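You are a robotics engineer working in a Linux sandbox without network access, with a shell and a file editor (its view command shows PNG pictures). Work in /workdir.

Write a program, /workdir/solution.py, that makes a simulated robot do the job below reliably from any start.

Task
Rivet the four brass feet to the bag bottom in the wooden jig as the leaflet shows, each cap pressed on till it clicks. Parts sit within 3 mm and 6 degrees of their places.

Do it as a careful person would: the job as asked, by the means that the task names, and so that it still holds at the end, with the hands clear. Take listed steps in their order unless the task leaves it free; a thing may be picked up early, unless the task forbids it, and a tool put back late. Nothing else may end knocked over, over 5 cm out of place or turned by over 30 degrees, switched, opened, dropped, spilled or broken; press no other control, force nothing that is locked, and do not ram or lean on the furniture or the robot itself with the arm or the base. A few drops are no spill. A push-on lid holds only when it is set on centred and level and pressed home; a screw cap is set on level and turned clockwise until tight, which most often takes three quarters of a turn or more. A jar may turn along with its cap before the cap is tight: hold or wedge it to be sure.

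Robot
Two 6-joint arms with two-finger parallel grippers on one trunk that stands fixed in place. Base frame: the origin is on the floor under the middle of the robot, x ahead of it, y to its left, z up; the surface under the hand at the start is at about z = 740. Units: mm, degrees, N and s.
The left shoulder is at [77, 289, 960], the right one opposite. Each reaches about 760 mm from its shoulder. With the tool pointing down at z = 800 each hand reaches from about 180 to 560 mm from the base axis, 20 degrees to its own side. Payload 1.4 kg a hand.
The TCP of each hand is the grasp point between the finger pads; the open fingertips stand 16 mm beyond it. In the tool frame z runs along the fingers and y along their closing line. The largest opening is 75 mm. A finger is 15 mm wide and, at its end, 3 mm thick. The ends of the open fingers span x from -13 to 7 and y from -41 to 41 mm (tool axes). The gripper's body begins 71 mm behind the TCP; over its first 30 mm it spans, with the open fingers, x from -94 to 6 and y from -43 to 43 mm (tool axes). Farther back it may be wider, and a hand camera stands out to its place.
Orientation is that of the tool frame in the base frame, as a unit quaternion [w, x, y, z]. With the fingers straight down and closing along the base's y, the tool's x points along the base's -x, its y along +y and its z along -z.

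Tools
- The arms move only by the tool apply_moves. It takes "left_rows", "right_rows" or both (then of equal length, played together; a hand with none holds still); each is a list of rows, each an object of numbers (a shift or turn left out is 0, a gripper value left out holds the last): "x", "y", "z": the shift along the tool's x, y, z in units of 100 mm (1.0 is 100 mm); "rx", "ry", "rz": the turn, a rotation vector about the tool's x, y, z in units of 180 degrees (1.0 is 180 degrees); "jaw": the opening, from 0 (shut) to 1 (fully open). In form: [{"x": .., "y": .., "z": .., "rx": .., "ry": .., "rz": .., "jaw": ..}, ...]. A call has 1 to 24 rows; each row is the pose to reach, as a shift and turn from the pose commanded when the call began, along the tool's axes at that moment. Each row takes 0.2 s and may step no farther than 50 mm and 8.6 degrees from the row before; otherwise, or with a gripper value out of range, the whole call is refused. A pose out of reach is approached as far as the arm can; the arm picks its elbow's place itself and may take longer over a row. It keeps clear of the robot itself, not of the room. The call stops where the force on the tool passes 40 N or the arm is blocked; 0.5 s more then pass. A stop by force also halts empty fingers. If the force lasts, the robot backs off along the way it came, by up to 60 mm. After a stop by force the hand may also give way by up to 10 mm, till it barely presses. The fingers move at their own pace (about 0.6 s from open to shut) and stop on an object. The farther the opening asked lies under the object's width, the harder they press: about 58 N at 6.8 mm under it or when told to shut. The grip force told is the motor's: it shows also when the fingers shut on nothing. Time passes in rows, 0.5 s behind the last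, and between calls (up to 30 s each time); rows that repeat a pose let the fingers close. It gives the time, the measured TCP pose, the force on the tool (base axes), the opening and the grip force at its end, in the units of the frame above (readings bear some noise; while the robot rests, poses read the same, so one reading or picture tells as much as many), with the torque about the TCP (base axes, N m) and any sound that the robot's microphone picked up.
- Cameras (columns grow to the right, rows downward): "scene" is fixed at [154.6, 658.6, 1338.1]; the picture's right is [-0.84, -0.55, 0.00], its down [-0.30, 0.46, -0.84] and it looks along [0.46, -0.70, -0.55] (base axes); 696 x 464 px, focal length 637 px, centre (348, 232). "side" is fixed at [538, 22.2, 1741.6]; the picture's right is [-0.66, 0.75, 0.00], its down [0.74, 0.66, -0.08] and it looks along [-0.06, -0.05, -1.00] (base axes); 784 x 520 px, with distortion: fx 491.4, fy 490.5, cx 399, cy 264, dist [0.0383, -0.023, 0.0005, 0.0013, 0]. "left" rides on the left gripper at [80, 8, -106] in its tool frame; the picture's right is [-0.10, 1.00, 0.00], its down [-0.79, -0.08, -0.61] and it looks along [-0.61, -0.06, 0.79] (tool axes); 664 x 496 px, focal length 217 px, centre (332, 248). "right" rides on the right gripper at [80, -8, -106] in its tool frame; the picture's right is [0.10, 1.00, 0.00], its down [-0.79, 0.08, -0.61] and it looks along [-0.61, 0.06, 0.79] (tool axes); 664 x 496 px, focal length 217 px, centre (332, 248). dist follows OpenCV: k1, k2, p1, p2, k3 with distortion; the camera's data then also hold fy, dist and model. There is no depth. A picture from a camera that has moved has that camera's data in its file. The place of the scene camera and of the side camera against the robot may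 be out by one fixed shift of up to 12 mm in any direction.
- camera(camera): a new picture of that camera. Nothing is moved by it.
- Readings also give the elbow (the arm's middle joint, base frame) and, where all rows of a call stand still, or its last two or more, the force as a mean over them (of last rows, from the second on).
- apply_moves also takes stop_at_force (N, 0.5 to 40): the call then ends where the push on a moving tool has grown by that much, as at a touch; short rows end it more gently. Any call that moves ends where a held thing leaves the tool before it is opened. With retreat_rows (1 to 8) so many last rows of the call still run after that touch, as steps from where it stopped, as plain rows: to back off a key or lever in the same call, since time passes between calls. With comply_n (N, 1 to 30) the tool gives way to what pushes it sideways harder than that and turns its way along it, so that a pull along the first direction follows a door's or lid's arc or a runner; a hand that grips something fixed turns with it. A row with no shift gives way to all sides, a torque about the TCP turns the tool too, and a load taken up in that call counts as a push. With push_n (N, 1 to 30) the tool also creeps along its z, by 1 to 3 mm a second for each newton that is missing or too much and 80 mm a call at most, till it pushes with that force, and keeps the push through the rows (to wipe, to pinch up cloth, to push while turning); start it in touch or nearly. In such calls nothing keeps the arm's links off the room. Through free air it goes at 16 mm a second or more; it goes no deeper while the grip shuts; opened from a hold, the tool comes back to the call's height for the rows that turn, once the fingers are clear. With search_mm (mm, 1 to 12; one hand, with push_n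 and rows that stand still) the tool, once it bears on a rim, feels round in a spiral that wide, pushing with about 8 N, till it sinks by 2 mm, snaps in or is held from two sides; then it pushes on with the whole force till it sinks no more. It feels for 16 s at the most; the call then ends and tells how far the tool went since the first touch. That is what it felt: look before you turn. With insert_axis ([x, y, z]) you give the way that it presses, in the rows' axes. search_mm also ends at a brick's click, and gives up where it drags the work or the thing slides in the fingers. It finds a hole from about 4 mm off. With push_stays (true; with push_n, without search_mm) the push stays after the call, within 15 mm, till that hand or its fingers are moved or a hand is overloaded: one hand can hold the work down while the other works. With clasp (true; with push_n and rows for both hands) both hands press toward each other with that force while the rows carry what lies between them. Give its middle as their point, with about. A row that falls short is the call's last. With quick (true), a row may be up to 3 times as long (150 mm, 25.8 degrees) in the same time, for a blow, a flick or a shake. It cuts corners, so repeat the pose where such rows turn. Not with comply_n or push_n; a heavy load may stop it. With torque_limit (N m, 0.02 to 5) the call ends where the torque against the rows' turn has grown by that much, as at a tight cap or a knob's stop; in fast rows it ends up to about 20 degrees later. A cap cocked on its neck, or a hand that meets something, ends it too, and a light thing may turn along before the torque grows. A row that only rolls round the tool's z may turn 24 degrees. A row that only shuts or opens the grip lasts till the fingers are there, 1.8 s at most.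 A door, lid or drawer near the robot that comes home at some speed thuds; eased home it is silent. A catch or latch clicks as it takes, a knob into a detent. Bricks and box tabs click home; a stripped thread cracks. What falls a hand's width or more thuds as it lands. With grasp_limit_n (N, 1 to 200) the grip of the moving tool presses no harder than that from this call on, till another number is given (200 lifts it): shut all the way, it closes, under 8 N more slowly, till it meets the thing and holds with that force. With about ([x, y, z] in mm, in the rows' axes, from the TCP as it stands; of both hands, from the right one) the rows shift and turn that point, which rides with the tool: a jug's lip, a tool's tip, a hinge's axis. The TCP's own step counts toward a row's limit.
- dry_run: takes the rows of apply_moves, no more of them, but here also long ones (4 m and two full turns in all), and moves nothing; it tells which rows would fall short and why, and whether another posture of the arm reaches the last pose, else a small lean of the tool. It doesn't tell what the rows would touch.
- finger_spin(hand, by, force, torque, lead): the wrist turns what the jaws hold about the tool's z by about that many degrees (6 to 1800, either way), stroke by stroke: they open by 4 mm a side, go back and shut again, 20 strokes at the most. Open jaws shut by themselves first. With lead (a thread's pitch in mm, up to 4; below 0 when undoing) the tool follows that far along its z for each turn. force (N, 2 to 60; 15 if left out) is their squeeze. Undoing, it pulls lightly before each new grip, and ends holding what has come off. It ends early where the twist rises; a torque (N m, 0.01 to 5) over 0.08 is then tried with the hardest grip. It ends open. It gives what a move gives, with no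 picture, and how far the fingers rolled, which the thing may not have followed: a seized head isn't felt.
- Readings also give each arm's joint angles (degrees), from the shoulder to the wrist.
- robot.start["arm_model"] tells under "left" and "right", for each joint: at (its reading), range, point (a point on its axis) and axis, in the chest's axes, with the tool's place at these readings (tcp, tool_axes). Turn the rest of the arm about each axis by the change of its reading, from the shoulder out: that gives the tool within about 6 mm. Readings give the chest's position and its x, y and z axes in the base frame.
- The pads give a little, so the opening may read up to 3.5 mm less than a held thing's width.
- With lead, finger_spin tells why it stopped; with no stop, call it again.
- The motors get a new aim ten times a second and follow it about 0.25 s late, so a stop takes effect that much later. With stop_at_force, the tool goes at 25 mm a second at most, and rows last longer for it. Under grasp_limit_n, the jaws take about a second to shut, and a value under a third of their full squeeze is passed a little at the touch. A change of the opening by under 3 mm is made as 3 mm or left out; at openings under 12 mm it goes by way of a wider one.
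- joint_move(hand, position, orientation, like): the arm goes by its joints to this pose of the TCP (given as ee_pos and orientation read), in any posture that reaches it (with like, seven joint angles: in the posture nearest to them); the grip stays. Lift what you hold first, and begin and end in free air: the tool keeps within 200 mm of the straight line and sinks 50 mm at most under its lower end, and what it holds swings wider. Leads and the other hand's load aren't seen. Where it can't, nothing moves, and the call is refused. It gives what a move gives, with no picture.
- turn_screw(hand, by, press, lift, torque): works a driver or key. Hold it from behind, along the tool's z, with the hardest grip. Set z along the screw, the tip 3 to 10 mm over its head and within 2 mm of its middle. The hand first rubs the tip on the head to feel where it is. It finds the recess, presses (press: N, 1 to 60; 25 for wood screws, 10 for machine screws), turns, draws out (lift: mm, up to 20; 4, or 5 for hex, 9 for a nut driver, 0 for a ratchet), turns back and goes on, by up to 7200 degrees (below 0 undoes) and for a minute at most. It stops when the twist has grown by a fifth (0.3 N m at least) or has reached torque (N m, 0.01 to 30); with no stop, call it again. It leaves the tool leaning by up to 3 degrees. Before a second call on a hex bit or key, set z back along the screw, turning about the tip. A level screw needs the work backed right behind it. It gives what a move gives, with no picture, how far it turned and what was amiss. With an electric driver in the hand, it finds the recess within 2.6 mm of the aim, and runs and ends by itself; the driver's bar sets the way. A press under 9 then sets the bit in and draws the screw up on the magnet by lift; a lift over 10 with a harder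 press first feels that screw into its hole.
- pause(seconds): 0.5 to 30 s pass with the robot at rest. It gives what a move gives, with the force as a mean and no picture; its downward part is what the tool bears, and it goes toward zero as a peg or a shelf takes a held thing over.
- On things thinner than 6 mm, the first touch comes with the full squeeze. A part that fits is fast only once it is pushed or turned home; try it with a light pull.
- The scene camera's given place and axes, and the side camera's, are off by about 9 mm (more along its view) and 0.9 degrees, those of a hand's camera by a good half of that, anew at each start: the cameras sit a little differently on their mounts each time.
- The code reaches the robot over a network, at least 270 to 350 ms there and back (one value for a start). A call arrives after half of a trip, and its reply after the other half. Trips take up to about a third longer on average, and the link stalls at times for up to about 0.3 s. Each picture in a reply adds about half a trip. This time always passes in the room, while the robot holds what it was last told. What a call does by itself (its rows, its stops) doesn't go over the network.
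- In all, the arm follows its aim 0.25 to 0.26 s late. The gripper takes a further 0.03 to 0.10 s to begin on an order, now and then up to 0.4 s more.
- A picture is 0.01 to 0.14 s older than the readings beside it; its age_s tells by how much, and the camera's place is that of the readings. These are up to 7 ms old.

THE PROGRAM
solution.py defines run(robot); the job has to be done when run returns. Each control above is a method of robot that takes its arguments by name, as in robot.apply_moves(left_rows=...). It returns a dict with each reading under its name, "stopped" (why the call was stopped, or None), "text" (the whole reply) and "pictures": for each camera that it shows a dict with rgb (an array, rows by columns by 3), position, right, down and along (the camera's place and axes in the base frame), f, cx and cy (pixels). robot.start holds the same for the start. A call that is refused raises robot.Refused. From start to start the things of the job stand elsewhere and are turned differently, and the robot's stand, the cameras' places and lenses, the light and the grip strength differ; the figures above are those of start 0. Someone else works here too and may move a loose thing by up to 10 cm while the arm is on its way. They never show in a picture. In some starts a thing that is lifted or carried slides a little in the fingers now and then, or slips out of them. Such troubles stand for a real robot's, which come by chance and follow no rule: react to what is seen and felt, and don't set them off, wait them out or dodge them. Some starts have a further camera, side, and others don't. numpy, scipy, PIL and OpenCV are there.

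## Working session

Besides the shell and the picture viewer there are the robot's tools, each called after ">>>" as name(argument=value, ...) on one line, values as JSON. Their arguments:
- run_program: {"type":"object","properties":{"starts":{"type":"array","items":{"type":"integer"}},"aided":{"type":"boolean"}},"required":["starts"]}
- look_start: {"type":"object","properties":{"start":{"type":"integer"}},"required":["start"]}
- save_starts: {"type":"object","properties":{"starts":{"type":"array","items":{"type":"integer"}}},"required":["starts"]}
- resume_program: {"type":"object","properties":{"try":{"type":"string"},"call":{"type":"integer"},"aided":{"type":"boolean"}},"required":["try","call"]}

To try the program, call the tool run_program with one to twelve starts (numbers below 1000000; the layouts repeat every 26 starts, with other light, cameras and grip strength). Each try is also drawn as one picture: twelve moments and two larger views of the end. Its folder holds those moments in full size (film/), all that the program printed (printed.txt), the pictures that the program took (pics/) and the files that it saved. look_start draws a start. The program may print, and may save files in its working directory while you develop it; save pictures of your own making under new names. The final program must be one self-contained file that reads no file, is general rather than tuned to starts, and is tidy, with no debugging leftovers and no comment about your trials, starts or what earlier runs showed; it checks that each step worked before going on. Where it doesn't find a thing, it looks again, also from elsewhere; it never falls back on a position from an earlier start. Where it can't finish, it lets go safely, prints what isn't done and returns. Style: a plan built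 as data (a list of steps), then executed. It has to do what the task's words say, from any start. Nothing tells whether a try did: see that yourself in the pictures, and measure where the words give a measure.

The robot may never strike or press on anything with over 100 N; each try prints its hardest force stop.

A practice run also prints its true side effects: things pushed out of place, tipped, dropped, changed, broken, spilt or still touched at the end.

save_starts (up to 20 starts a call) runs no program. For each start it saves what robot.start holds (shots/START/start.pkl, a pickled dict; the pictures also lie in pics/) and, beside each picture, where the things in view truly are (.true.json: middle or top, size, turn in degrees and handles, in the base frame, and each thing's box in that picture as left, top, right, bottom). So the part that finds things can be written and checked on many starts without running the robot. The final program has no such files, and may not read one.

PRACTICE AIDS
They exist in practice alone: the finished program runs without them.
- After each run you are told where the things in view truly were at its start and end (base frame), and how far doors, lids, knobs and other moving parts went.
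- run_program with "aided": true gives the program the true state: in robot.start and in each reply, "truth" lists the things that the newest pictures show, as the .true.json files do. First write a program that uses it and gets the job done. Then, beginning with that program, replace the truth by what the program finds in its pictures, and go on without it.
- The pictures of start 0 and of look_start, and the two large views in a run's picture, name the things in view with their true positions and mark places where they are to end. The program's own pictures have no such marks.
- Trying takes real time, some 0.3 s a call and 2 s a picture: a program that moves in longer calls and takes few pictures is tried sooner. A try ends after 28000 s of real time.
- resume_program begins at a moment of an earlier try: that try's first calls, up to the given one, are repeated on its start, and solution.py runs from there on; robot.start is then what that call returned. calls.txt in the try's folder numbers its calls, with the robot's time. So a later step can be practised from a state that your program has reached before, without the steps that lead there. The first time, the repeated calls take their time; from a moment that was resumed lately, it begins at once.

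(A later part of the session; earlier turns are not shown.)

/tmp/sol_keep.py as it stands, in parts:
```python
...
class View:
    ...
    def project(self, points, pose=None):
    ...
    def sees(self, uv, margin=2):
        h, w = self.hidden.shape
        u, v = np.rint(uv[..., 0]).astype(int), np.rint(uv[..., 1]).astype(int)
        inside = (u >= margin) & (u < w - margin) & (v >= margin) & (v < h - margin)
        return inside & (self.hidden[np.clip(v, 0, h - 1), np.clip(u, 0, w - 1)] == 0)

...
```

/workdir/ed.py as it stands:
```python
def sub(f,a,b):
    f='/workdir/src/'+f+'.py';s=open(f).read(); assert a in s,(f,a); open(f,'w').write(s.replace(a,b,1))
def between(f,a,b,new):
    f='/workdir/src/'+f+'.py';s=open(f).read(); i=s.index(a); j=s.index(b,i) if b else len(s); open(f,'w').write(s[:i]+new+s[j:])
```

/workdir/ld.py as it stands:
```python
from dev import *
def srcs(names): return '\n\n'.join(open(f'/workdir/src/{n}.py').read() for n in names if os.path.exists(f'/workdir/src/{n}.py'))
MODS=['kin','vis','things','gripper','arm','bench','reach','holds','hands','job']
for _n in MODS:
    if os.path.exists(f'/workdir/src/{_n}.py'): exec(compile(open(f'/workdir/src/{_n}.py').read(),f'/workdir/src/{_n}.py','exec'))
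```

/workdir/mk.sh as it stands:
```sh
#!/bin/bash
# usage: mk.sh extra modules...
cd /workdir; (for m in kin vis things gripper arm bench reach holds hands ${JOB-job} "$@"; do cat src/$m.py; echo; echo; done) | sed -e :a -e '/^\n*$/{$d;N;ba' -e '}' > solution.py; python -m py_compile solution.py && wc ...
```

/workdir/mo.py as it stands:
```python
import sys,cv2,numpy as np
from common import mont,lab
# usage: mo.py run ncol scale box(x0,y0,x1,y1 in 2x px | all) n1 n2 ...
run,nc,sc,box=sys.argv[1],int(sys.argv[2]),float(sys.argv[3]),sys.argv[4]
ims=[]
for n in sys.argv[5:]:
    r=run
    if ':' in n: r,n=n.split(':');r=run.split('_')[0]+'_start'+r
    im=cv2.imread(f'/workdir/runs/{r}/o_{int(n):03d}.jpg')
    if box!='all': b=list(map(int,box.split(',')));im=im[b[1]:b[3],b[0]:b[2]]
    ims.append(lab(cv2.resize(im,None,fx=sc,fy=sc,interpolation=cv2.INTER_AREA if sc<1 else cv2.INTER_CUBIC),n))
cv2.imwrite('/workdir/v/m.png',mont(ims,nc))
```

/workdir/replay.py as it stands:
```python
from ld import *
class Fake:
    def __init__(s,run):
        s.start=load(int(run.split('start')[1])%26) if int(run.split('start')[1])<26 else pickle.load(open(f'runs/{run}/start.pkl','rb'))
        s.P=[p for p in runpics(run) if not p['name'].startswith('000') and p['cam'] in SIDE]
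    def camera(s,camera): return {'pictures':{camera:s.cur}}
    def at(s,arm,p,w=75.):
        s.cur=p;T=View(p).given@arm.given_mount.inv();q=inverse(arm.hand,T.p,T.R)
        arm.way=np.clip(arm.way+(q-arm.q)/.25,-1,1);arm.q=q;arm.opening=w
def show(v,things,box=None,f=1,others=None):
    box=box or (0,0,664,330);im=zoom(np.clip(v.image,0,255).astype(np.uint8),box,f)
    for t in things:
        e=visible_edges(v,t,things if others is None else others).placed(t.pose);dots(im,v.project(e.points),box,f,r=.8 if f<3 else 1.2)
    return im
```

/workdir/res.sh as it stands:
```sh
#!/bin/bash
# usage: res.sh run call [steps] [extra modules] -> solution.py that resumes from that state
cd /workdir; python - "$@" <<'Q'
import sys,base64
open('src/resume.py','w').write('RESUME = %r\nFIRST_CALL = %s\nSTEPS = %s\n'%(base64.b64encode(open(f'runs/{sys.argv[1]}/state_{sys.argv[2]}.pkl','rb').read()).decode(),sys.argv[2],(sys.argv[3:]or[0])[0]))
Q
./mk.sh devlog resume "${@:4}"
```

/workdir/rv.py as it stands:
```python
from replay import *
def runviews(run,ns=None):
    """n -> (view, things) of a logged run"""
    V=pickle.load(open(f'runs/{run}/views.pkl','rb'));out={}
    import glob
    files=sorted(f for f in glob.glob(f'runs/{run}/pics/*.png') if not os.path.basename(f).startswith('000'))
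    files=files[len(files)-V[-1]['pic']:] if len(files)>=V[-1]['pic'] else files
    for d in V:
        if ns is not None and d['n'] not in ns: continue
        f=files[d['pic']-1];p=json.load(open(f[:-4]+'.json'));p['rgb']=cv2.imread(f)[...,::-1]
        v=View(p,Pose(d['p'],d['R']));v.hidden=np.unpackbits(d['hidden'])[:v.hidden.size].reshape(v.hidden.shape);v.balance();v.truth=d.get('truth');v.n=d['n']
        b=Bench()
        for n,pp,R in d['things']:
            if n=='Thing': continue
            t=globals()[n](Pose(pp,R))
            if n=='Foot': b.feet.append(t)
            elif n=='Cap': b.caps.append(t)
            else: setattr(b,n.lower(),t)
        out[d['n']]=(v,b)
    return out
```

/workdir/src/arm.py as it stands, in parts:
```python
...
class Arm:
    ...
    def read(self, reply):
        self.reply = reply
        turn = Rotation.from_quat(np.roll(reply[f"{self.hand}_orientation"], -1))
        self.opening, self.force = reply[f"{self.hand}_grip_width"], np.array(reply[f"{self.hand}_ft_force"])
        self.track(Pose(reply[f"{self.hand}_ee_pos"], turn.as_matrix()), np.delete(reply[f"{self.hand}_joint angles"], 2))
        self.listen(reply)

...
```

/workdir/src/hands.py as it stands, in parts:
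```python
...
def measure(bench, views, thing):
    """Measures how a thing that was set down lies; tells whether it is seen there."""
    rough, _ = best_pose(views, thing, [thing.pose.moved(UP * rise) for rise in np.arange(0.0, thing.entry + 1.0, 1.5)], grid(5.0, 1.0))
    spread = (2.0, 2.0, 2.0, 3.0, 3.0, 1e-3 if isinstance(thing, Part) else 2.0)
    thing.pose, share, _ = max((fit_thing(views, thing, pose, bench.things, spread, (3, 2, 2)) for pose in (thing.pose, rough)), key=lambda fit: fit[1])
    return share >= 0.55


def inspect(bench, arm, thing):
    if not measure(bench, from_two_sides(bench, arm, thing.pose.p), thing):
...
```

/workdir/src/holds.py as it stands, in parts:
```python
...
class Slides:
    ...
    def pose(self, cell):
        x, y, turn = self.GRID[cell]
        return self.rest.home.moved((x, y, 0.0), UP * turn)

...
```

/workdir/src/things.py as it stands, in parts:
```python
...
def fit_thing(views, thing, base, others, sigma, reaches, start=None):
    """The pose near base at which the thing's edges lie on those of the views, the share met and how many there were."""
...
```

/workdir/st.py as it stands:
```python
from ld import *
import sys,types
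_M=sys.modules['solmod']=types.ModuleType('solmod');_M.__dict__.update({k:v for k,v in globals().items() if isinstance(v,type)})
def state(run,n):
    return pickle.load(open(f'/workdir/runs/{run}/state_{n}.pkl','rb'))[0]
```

```bash
cd /workdir; python mo.py 042_start30 2 1.6 420,200,920,480 236 238 240 242; head -30 t60.py; grep -n "def fit_edges" -A42 src/vis.py | cut -d- -f2-
```

```text
from t56 import *
from t54 import test
for c in CASES[int(sys.argv[1]):10:2]:
    print(c[3],c[4],end=' ');test(c[0],c[1],c[2],Cap,(c[3][0]+20,c[3][1]-15,760),c[3])
170:def fit_edges(sights, sigma, reaches, start=None):
    """Adjusts parameters (prior: zero, with spread sigma) till modelled edges lie on the pictures' edges.

    sights(x) gives a list of (view, edges, pixels): the visible edges for the parameters x, and a
    function that gives their pixels for parameters near x.  Returns the parameters, their
    covariance and the share of edge points that were met."""
    sigma = np.asarray(sigma, float)
    root = np.diag(1 / sigma) if sigma.ndim == 1 else np.linalg.cholesky(np.linalg.inv(sigma)).T
    n = len(root)
    x = np.zeros(n) if start is None else np.array(start, float)
    information, share = root.T @ root, 0.0
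    for reach in reaches:
        slopes, offsets, weights = [], [], []
        for view, edges, pixels in sights(x):
            if len(edges):
                uv, normal, offset, weight = match_edges(view, edges, reach)
                slopes.append(np.column_stack([np.sum((pixels(x + 0.01 * e) - uv) * normal, axis=1) / 0.01 for e in np.eye(n)]))
                offsets.append(offset)
                weights.append(weight)
        if not slopes:
            return x, np.linalg.inv(root.T @ root), 0.0
        J, offset, weight = np.vstack(slopes), np.concatenate(offsets), np.concatenate(weights)
        step = np.zeros(n)
        for scale in np.geomspace(reach, max(0.5, reach / 5), 6):
            w = weight / (1 + ((offset - J @ step) / scale) ** 2) ** 2 / EDGE_NOISE ** 2
            information = J.T @ (J * w[:, None]) + root.T @ root
            step = np.linalg.solve(information, J.T @ (w * offset) - root.T @ root @ x)
        x = x + step
        share = float(np.mean((weight > 0) & (np.abs(offset - J @ step) < 1.0)))
    return x, np.linalg.inv(information), share


def ring(radius, count, centre=(0.0, 0.0, 0.0)):
    """Points of a level circle, and its outward normals."""
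    a = np.linspace(0, 2 * np.pi, count, endpoint=False)
    out = np.column_stack([np.cos(a), np.sin(a), np.zeros(count)])
    return centre + radius * out, out


def rounded_outline(length, width, radius, step=3.0):
    """Points round a level rectangle with rounded corners, and its outward normals."""
    a, b = length / 2 - radius, width / 2 - radius
    points, normals = [], []
```

View /workdir/v/m.png

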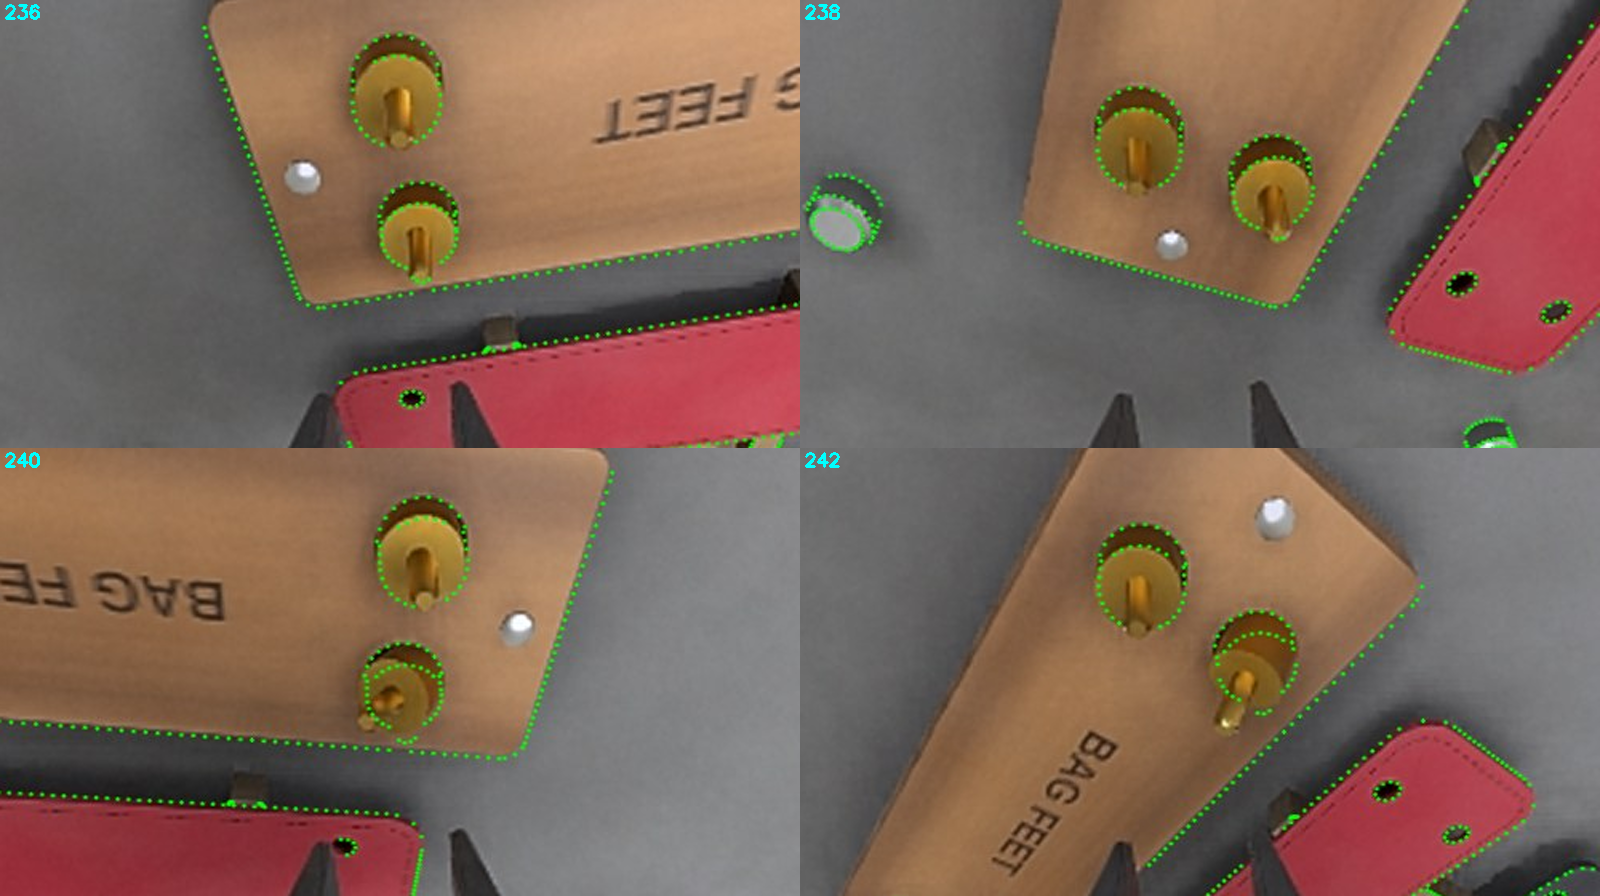

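```bash
cd /workdir; head -24 t54.py | cut -c1-220; grep -n "def evidence" -A14 src/things.py | cut -d- -f2-;  grep -n "def likeliest" -A14 src/things.py | cut -d- -f2-
```

```text
from st import *
from rv import runviews
import time,sys
def test(run,a,b_,kind,near,drop=None):
    V=runviews(run,range(a,b_+1));views=[v for v,_ in V.values()];b=V[max(V)][1]
    for p in list(b.parts(kind)):
        if (drop is not None and np.linalg.norm(p.pose.p[:2]-drop)<15): b.parts(kind).remove(p)
    b.parts(kind)[:]=b.parts(kind)[:3]
    log=[];f=Bench.fit_stray
    def g(s,vs,part,poses):
        r=list(f(s,vs,part,poses));sc,p=max(r,key=lambda x:x[0]);log.append((p.p.round().astype(int).tolist(),round(math.degrees(math.acos(np.clip(p.R[2,2],-1,1)))),round(sc,2),round(colour_share(vs,part,p),2),round(gap_
    Bench.fit_stray=g
    t0=time.time();r=b.find_stray(views,kind,np.array(near,float),0.15);Bench.fit_stray=f
    t=views[-1].truth;t=t.get('things',t) if isinstance(t,dict) else t
    print(run,a,len(V),'->',r and (r.pose.p.round().tolist(),round(r.tilt)),'%.0fs'%(time.time()-t0),[tuple(map(lambda x:x if isinstance(x,list) else float(x),l)) for l in log],flush=True)
C=[('030_start5',300,313,Cap,(467,-125,800)),('030_start6',283,296,Cap,(467,-82,790)),('030_start8',438,451,Cap,(435,-137,799)),('030_start8',366,380,Cap,(470,0,799)),('030_start9',338,352,Cap,(460,156,799)),
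('020_start3',128,138,Foot,(490,140,760),(484,125)),('020_start12',56,61,Foot,(550,-216,750),(548,-216)),('020_start12',93,103,Foot,(550,-216,750),(548,-216)),('021_start3',99,106,Foot,(560,190,740),(610,274)),('029_star
if __name__=='__main__':
  for c in C[int(sys.argv[1])::2]: test(*c)
305:def evidence(view, thing, others, pose):
    """How many more of the thing's edge points the view shows at a pose than chance would."""
    edges = visible_edges(view, thing, others, pose).placed(pose)
    if not len(edges):
        return 0.0
    uv, normal = edges.in_picture(view)
    return (view.edge_scores(uv[None], normal, edges.tint)[0] - 0.3) * len(edges)


def colour_share(views, part, pose):
    """How much of a part at a pose has its colour in the views."""
    return np.mean([part.has_colour(view.sample(view.project(pose(part.skin(pose.inv()(view.pose.p)))))) for view in views])


def best_pose(views, thing, poses, shifts, blur=0.8):
326:def likeliest(views, thing, poses, shifts, count, blur=1.2):
    """So many of these poses, each at its best shift, the best first; and the score of that one."""
    finds = sorted((best_pose(views, thing, [pose], shifts, blur) for pose in poses), key=lambda find: -find[1])
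    return [pose for pose, _ in finds[:count]], finds[0][1]


def cube(reach, step):
    """Shifts through a ball."""
    return np.vstack([grid(math.sqrt(reach ** 2 - z ** 2), step) + UP * z for z in np.arange(-int(reach / step), int(reach / step) + 1) * step])


def grid(reach, step, axes=np.eye(3)[:2]):
    """Shifts over a disc of the plane of two axes."""
    ticks = np.arange(-int(reach / step), int(reach / step) + 1) * step
    plane = np.stack(np.meshgrid(ticks, ticks), axis=-1).reshape(-1, 2)
```

```bash
cd /workdir; cat > t78.py <<'E'
from st import *
from rv import runviews
import re,glob
def ev(b,views,f,seat):
    tight=fit_thing(views,f,seat,b.things,(0.6,0.6,0.5,1.0,1.0,1e-3),(2,2))
    f.pose=seat; ok=measure(b,views,f); d=f.pose.p-seat.p; t=f.tilt; loose=fit_thing(views,f,f.pose,b.things,(.1,.1,.1,.1,.1,1e-3),(2,))[1]; f.pose=seat
    return 'tight %.2f n%d loose %.2f d%s tilt %.1f'%(tight[1],tight[2],loose,d.round(1),t)
V=runviews('042_start30',range(235,243)); K=sorted(V)
for ks in (K[:2],K[2:]):
    views=[V[k][0] for k in ks]; b=V[ks[0]][1]
    for f in b.feet:
        if views[0].sees(views[0].project(f.pose.p[None]))[0] and np.linalg.norm(views[0].pose.p-f.pose.p)<205: print(f.pose.p.round(),ev(b,views,f,f.pose))
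for run in sorted(glob.glob('runs/035_start*'))[::2]:
    L=open(run+'/log.txt').read().split('\n'); out=[]
    for i,l in enumerate(L):
        if 'CONFIRMED foot' in l or 'CONFIRMED cap' in l:
            ks=[int(m.group(1)) for x in L[i-9:i] for m in [re.search(r'look #(\d+)',x)] if m][-2:]
            V=runviews(run[5:],ks); views=[V[k][0] for k in ks]; b=V[ks[0]][1]
            P=b.feet if 'foot' in l else b.caps
            f=min(P,key=lambda f:sum(np.linalg.norm(v.project(f.pose.p[None])[0]-views[0].project((v.pose.p*0+f.pose.p)[None])[0]) for v in views)+1000*(abs(f.pose.p[2]-740)<3))
            out.append('%s%.2f'%(f.name[0],fit_thing(views,f,f.pose,b.things,(0.6,0.6,0.5,1.0,1.0,1e-3),(2,2))[1]))
    print(run,out)
E
time OMP_NUM_THREADS=1 python t78.py
```

```text
[474.   5. 750.] tight 0.97 n59 loose 0.95 d[-0.5 -0.3  0.1] tilt 0.5
[442.   6. 750.] tight 0.92 n49 loose 0.94 d[-0.3  0.2  0.3] tilt 0.1
[478. 155. 750.] tight 0.18 n57 loose 0.56 d[-0.9 -0.6 -0.8] tilt 1.2
[446. 156. 750.] tight 0.96 n49 loose 0.98 d[-0.9 -0.3  1. ] tilt 0.1
runs/035_start10 ['f0.94', 'f0.88', 'f0.96', 'f1.00', 'c0.52', 'c0.75', 'c0.66', 'c0.62']
runs/035_start15 []
runs/035_start17 ['f0.94', 'f0.93', 'f0.92', 'f0.97', 'c0.87', 'c0.64', 'c0.86', 'c0.75']
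runs/035_start19 ['f0.98', 'f0.94', 'f0.91', 'f0.85', 'c0.85', 'c0.89', 'c0.70', 'c0.82']
runs/035_start21 ['f0.92', 'f0.94', 'f0.88', 'f0.93', 'c0.70', 'c0.80', 'c0.85', 'c0.86']
runs/035_start23 ['f0.97', 'f0.95', 'f0.94', 'f0.94', 'c0.70', 'c0.93', 'c0.45', 'c0.38']
real	0m2.874s
user	0m2.376s
sys	0m0.132s
```

```bash
cd /workdir; cat > /tmp/e.py <<'E'
exec(open('ed.py').read())
sub('hands','''    return share >= 0.55


def inspect''','''    return share >= (0.72 if isinstance(thing, Foot) else 0.55)


def inspect''')
E
python /tmp/e.py; ./res.sh 039_start30 234 1
```

```text
2334 solution.py
```

>>> resume_program(try="039_start30", call=234, aided=true)

```text
start 30: the program ran to its end; ended at 864 s after 146 calls; force stops 0; side effects: none; picture: runs/043_start30/film.png
truly, at the start (base frame, mm): red bottom panel middle [554.0, 69.0, 755.0], turned -89.0 degrees; bottom stiffener middle [641.0, 70.0, 756.0], turned -89.0 degrees; brass bag foot middle [473.0, 234.0, 754.0], turned 170.0 degrees; brass bag foot middle [516.0, 353.0, 754.0], turned 114.0 degrees; brass bag foot middle [459.0, 282.0, 754.0], turned 96.0 degrees; brass bag foot middle [578.0, 252.0, 754.0], turned 105.0 degrees; rivet cap middle [605.0, -72.0, 746.0], turned -73.0 degrees; rivet cap middle [377.0, 42.0, 746.0], turned -159.0 degrees; rivet cap middle [378.0, -46.0, 746.0], turned -171.0 degrees; rivet cap middle [574.0, -119.0, 746.0], turned 102.0 degrees; black cord lock plunger middle [460.0, 437.0, 763.0], turned -90.0 degrees; teal cord lock plunger middle [520.0, 437.0, 763.0], turned -90.0 degrees; panel rest middle [599.0, 70.0, 747.0], turned -89.0 degrees; cord lock spring middle [460.0, 493.0, 755.0], turned -90.0 degrees; red cord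 lock plunger middle [580.0, 437.0, 763.0], turned -90.0 degrees; spring block middle [520.0, 465.0, 746.0], turned -90.0 degrees
truly, at the end (base frame, mm): red bottom panel middle [461.0, 80.0, 765.0], turned -90.0 degrees; bottom stiffener middle [641.0, 70.0, 756.0], turned -89.0 degrees; brass bag foot middle [476.0, 155.0, 764.0], turned -153.0 degrees; brass bag foot middle [444.0, 5.0, 764.0], turned 81.0 degrees; brass bag foot middle [476.0, 4.0, 764.0], turned 66.0 degrees; brass bag foot middle [444.0, 155.0, 764.0], turned 35.0 degrees; rivet cap middle [605.0, -72.0, 746.0], turned -73.0 degrees; rivet cap middle [377.0, 42.0, 746.0], turned -159.0 degrees; rivet cap middle [378.0, -46.0, 746.0], turned -171.0 degrees; rivet cap middle [574.0, -119.0, 746.0], turned 102.0 degrees; black cord lock plunger middle [460.0, 437.0, 763.0], turned -90.0 degrees; panel rest middle [599.0, 70.0, 747.0], turned -89.0 degrees; teal cord lock plunger middle [520.0, 437.0, 763.0], turned -90.0 degrees; spring block middle [520.0, 465.0, 746.0], turned -90.0 degrees; red cord lock plunger middle [580.0, 437.0, 763.0], turned -90.0 degrees
lay the red panel on the feet: the foot is not where it was
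lay the red panel on the feet: the foot is not where it was
lay the red panel on the feet: the foot is not where it was
All four feet are riveted.
calls 380 cpu 97
```

```bash
cd /workdir; for r in 043_start30; do echo $r; grep "TAKE\|PUT\|stray\|RECOVER\|CONFIRMED\|Trace" runs/$r/log.txt | cut -c1-150; done
```

```text
043_start30
 RECOVER #242 Lost('the foot is not where it was')
 stray (array([478.9, 158.3, 753.1]), array([-0.15, -0.43,  0.89]), 27)
 TAKE right foot at [479. 158. 753.] cost 0.7 lean36 roll15 yaw27 grip [ 6.8  0.  34.7] q [44. 62. 64. 15. 81. 14.]
 RECOVER #260 Lost('the foot is not where it was')
 stray (array([479. , 157.9, 753.3]), array([-0.16, -0.4 ,  0.9 ]), 25)
 TAKE right foot at [479. 158. 753.] cost 0.7 lean44 roll15 yaw18 grip [10.5  0.  33.4] q [46. 56. 78. -2. 88. 20.]
 RECOVER #281 Lost('the foot is not where it was')
 stray (array([478.9, 158.5, 753.2]), array([-0.13, -0.44,  0.89]), 27)
 TAKE right foot at [479. 159. 753.] cost 0.8 lean23 roll25 yaw-4 grip [ 6.8  0.  34.7] q [44. 63. 59. 22. 86. 42.]
 PUT foot at [380. 100. 740.]
 stray (array([378.1,  96.1, 740. ]), array([-0.,  0.,  1.]), 0)
 TAKE left foot at [378.  96. 740.] cost 1.6 lean5 roll0 yaw-30 grip [ 2.8  0.  34.4] q [32. 42. 96. 38. 89.  2.]
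 PUT foot at [478.1 155.4 750.2]
 CONFIRMED foot [ 0.56 -0.32 -0.56] tilt 0.4
 TAKE left red panel at [554.  67. 754.] cost 2.8 lean-15 roll0 yaw89 grip [ 0.5  0.  15.9] q [ 16.  69.  50.  57.  74. 105.]
 PUT red panel at [460.   80.9 764.3]
 CONFIRMED red panel [1.15 0.02 0.12] tilt 0.7
```

```bash
cd /workdir; awk '/RECOVER #242/,/RECOVER #281/' runs/043_start30/log.txt | grep -v "cam \[\|TRUTH\|look #.* anchored\|position" | cut -c1-170
```

```text
 RECOVER #242 Lost('the foot is not where it was')
 stray (array([478.9, 158.3, 753.1]), array([-0.15, -0.43,  0.89]), 27)
 TAKE right foot at [479. 158. 753.] cost 0.7 lean36 roll15 yaw27 grip [ 6.8  0.  34.7] q [44. 62. 64. 15. 81. 14.]
    fit foot [479.9 159.6 753.1] d[ 1.02  1.33 -0.    0.   -0.   -0.67] share 0.85 n26
  glide #257 t566 F[-0. -0.  0.] w26.2 g0 to [474.6 140.4 797.1] err [-0.6  -0.87 -1.1  -0.14  0.01  0.06]
  look #258 
    fit foot [480.  162.  753.1] d[ 0.15  2.4  -0.    0.   -0.   -0.55] share 0.94 n36
  glide #259 t569 F[-1. -0.  1.] w26.2 g0 to [472.3 145.8 783.5] err [-0.65  0.47 -0.71 -0.24  0.17 -0.13]
  CALL #260 t570 F[-0. -0.  1.] w16.4 g25 {'grasp_limit_n': 30.0} [] [470.2, 152.8, 785.0]
  !! take Lost('the foot is not where it was')
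 !! standing Lost('the foot is not where it was')
 RECOVER #260 Lost('the foot is not where it was')
 stray (array([479. , 157.9, 753.3]), array([-0.16, -0.4 ,  0.9 ]), 25)
 TAKE right foot at [479. 158. 753.] cost 0.7 lean44 roll15 yaw18 grip [10.5  0.  33.4] q [46. 56. 78. -2. 88. 20.]
    fit foot [480.2 158.7 753.3] d[ 1.23  0.74 -0.    0.   -0.   -0.31] share 0.91 n35
  glide #278 t634 F[-1. -0.  1.] w25.5 g0 to [472.8 139.9 796.7] err [ 2.15 -1.24  1.06  0.07 -0.18 -0.08]
  look #279 
    fit foot [481.3 161.4 753.3] d[ 1.13  2.69  0.   -0.    0.    0.21] share 0.93 n44
  glide #280 t636 F[-1.  0.  0.] w25.5 g0 to [472.  145.6 783.1] err [ 0.31 -0.34 -0.56 -0.03 -0.06 -0.19]
  CALL #281 t638 F[-0.  2.  0.] w16.4 g27 {'grasp_limit_n': 30.0} [] [471.2, 153.4, 785.0]
  !! take Lost('the foot is not where it was')
 !! standing Lost('the foot is not where it was')
 RECOVER #281 Lost('the foot is not where it was')
```

```bash
cd /workdir; ./mk.sh devlog
```

```text
2329 solution.py
```

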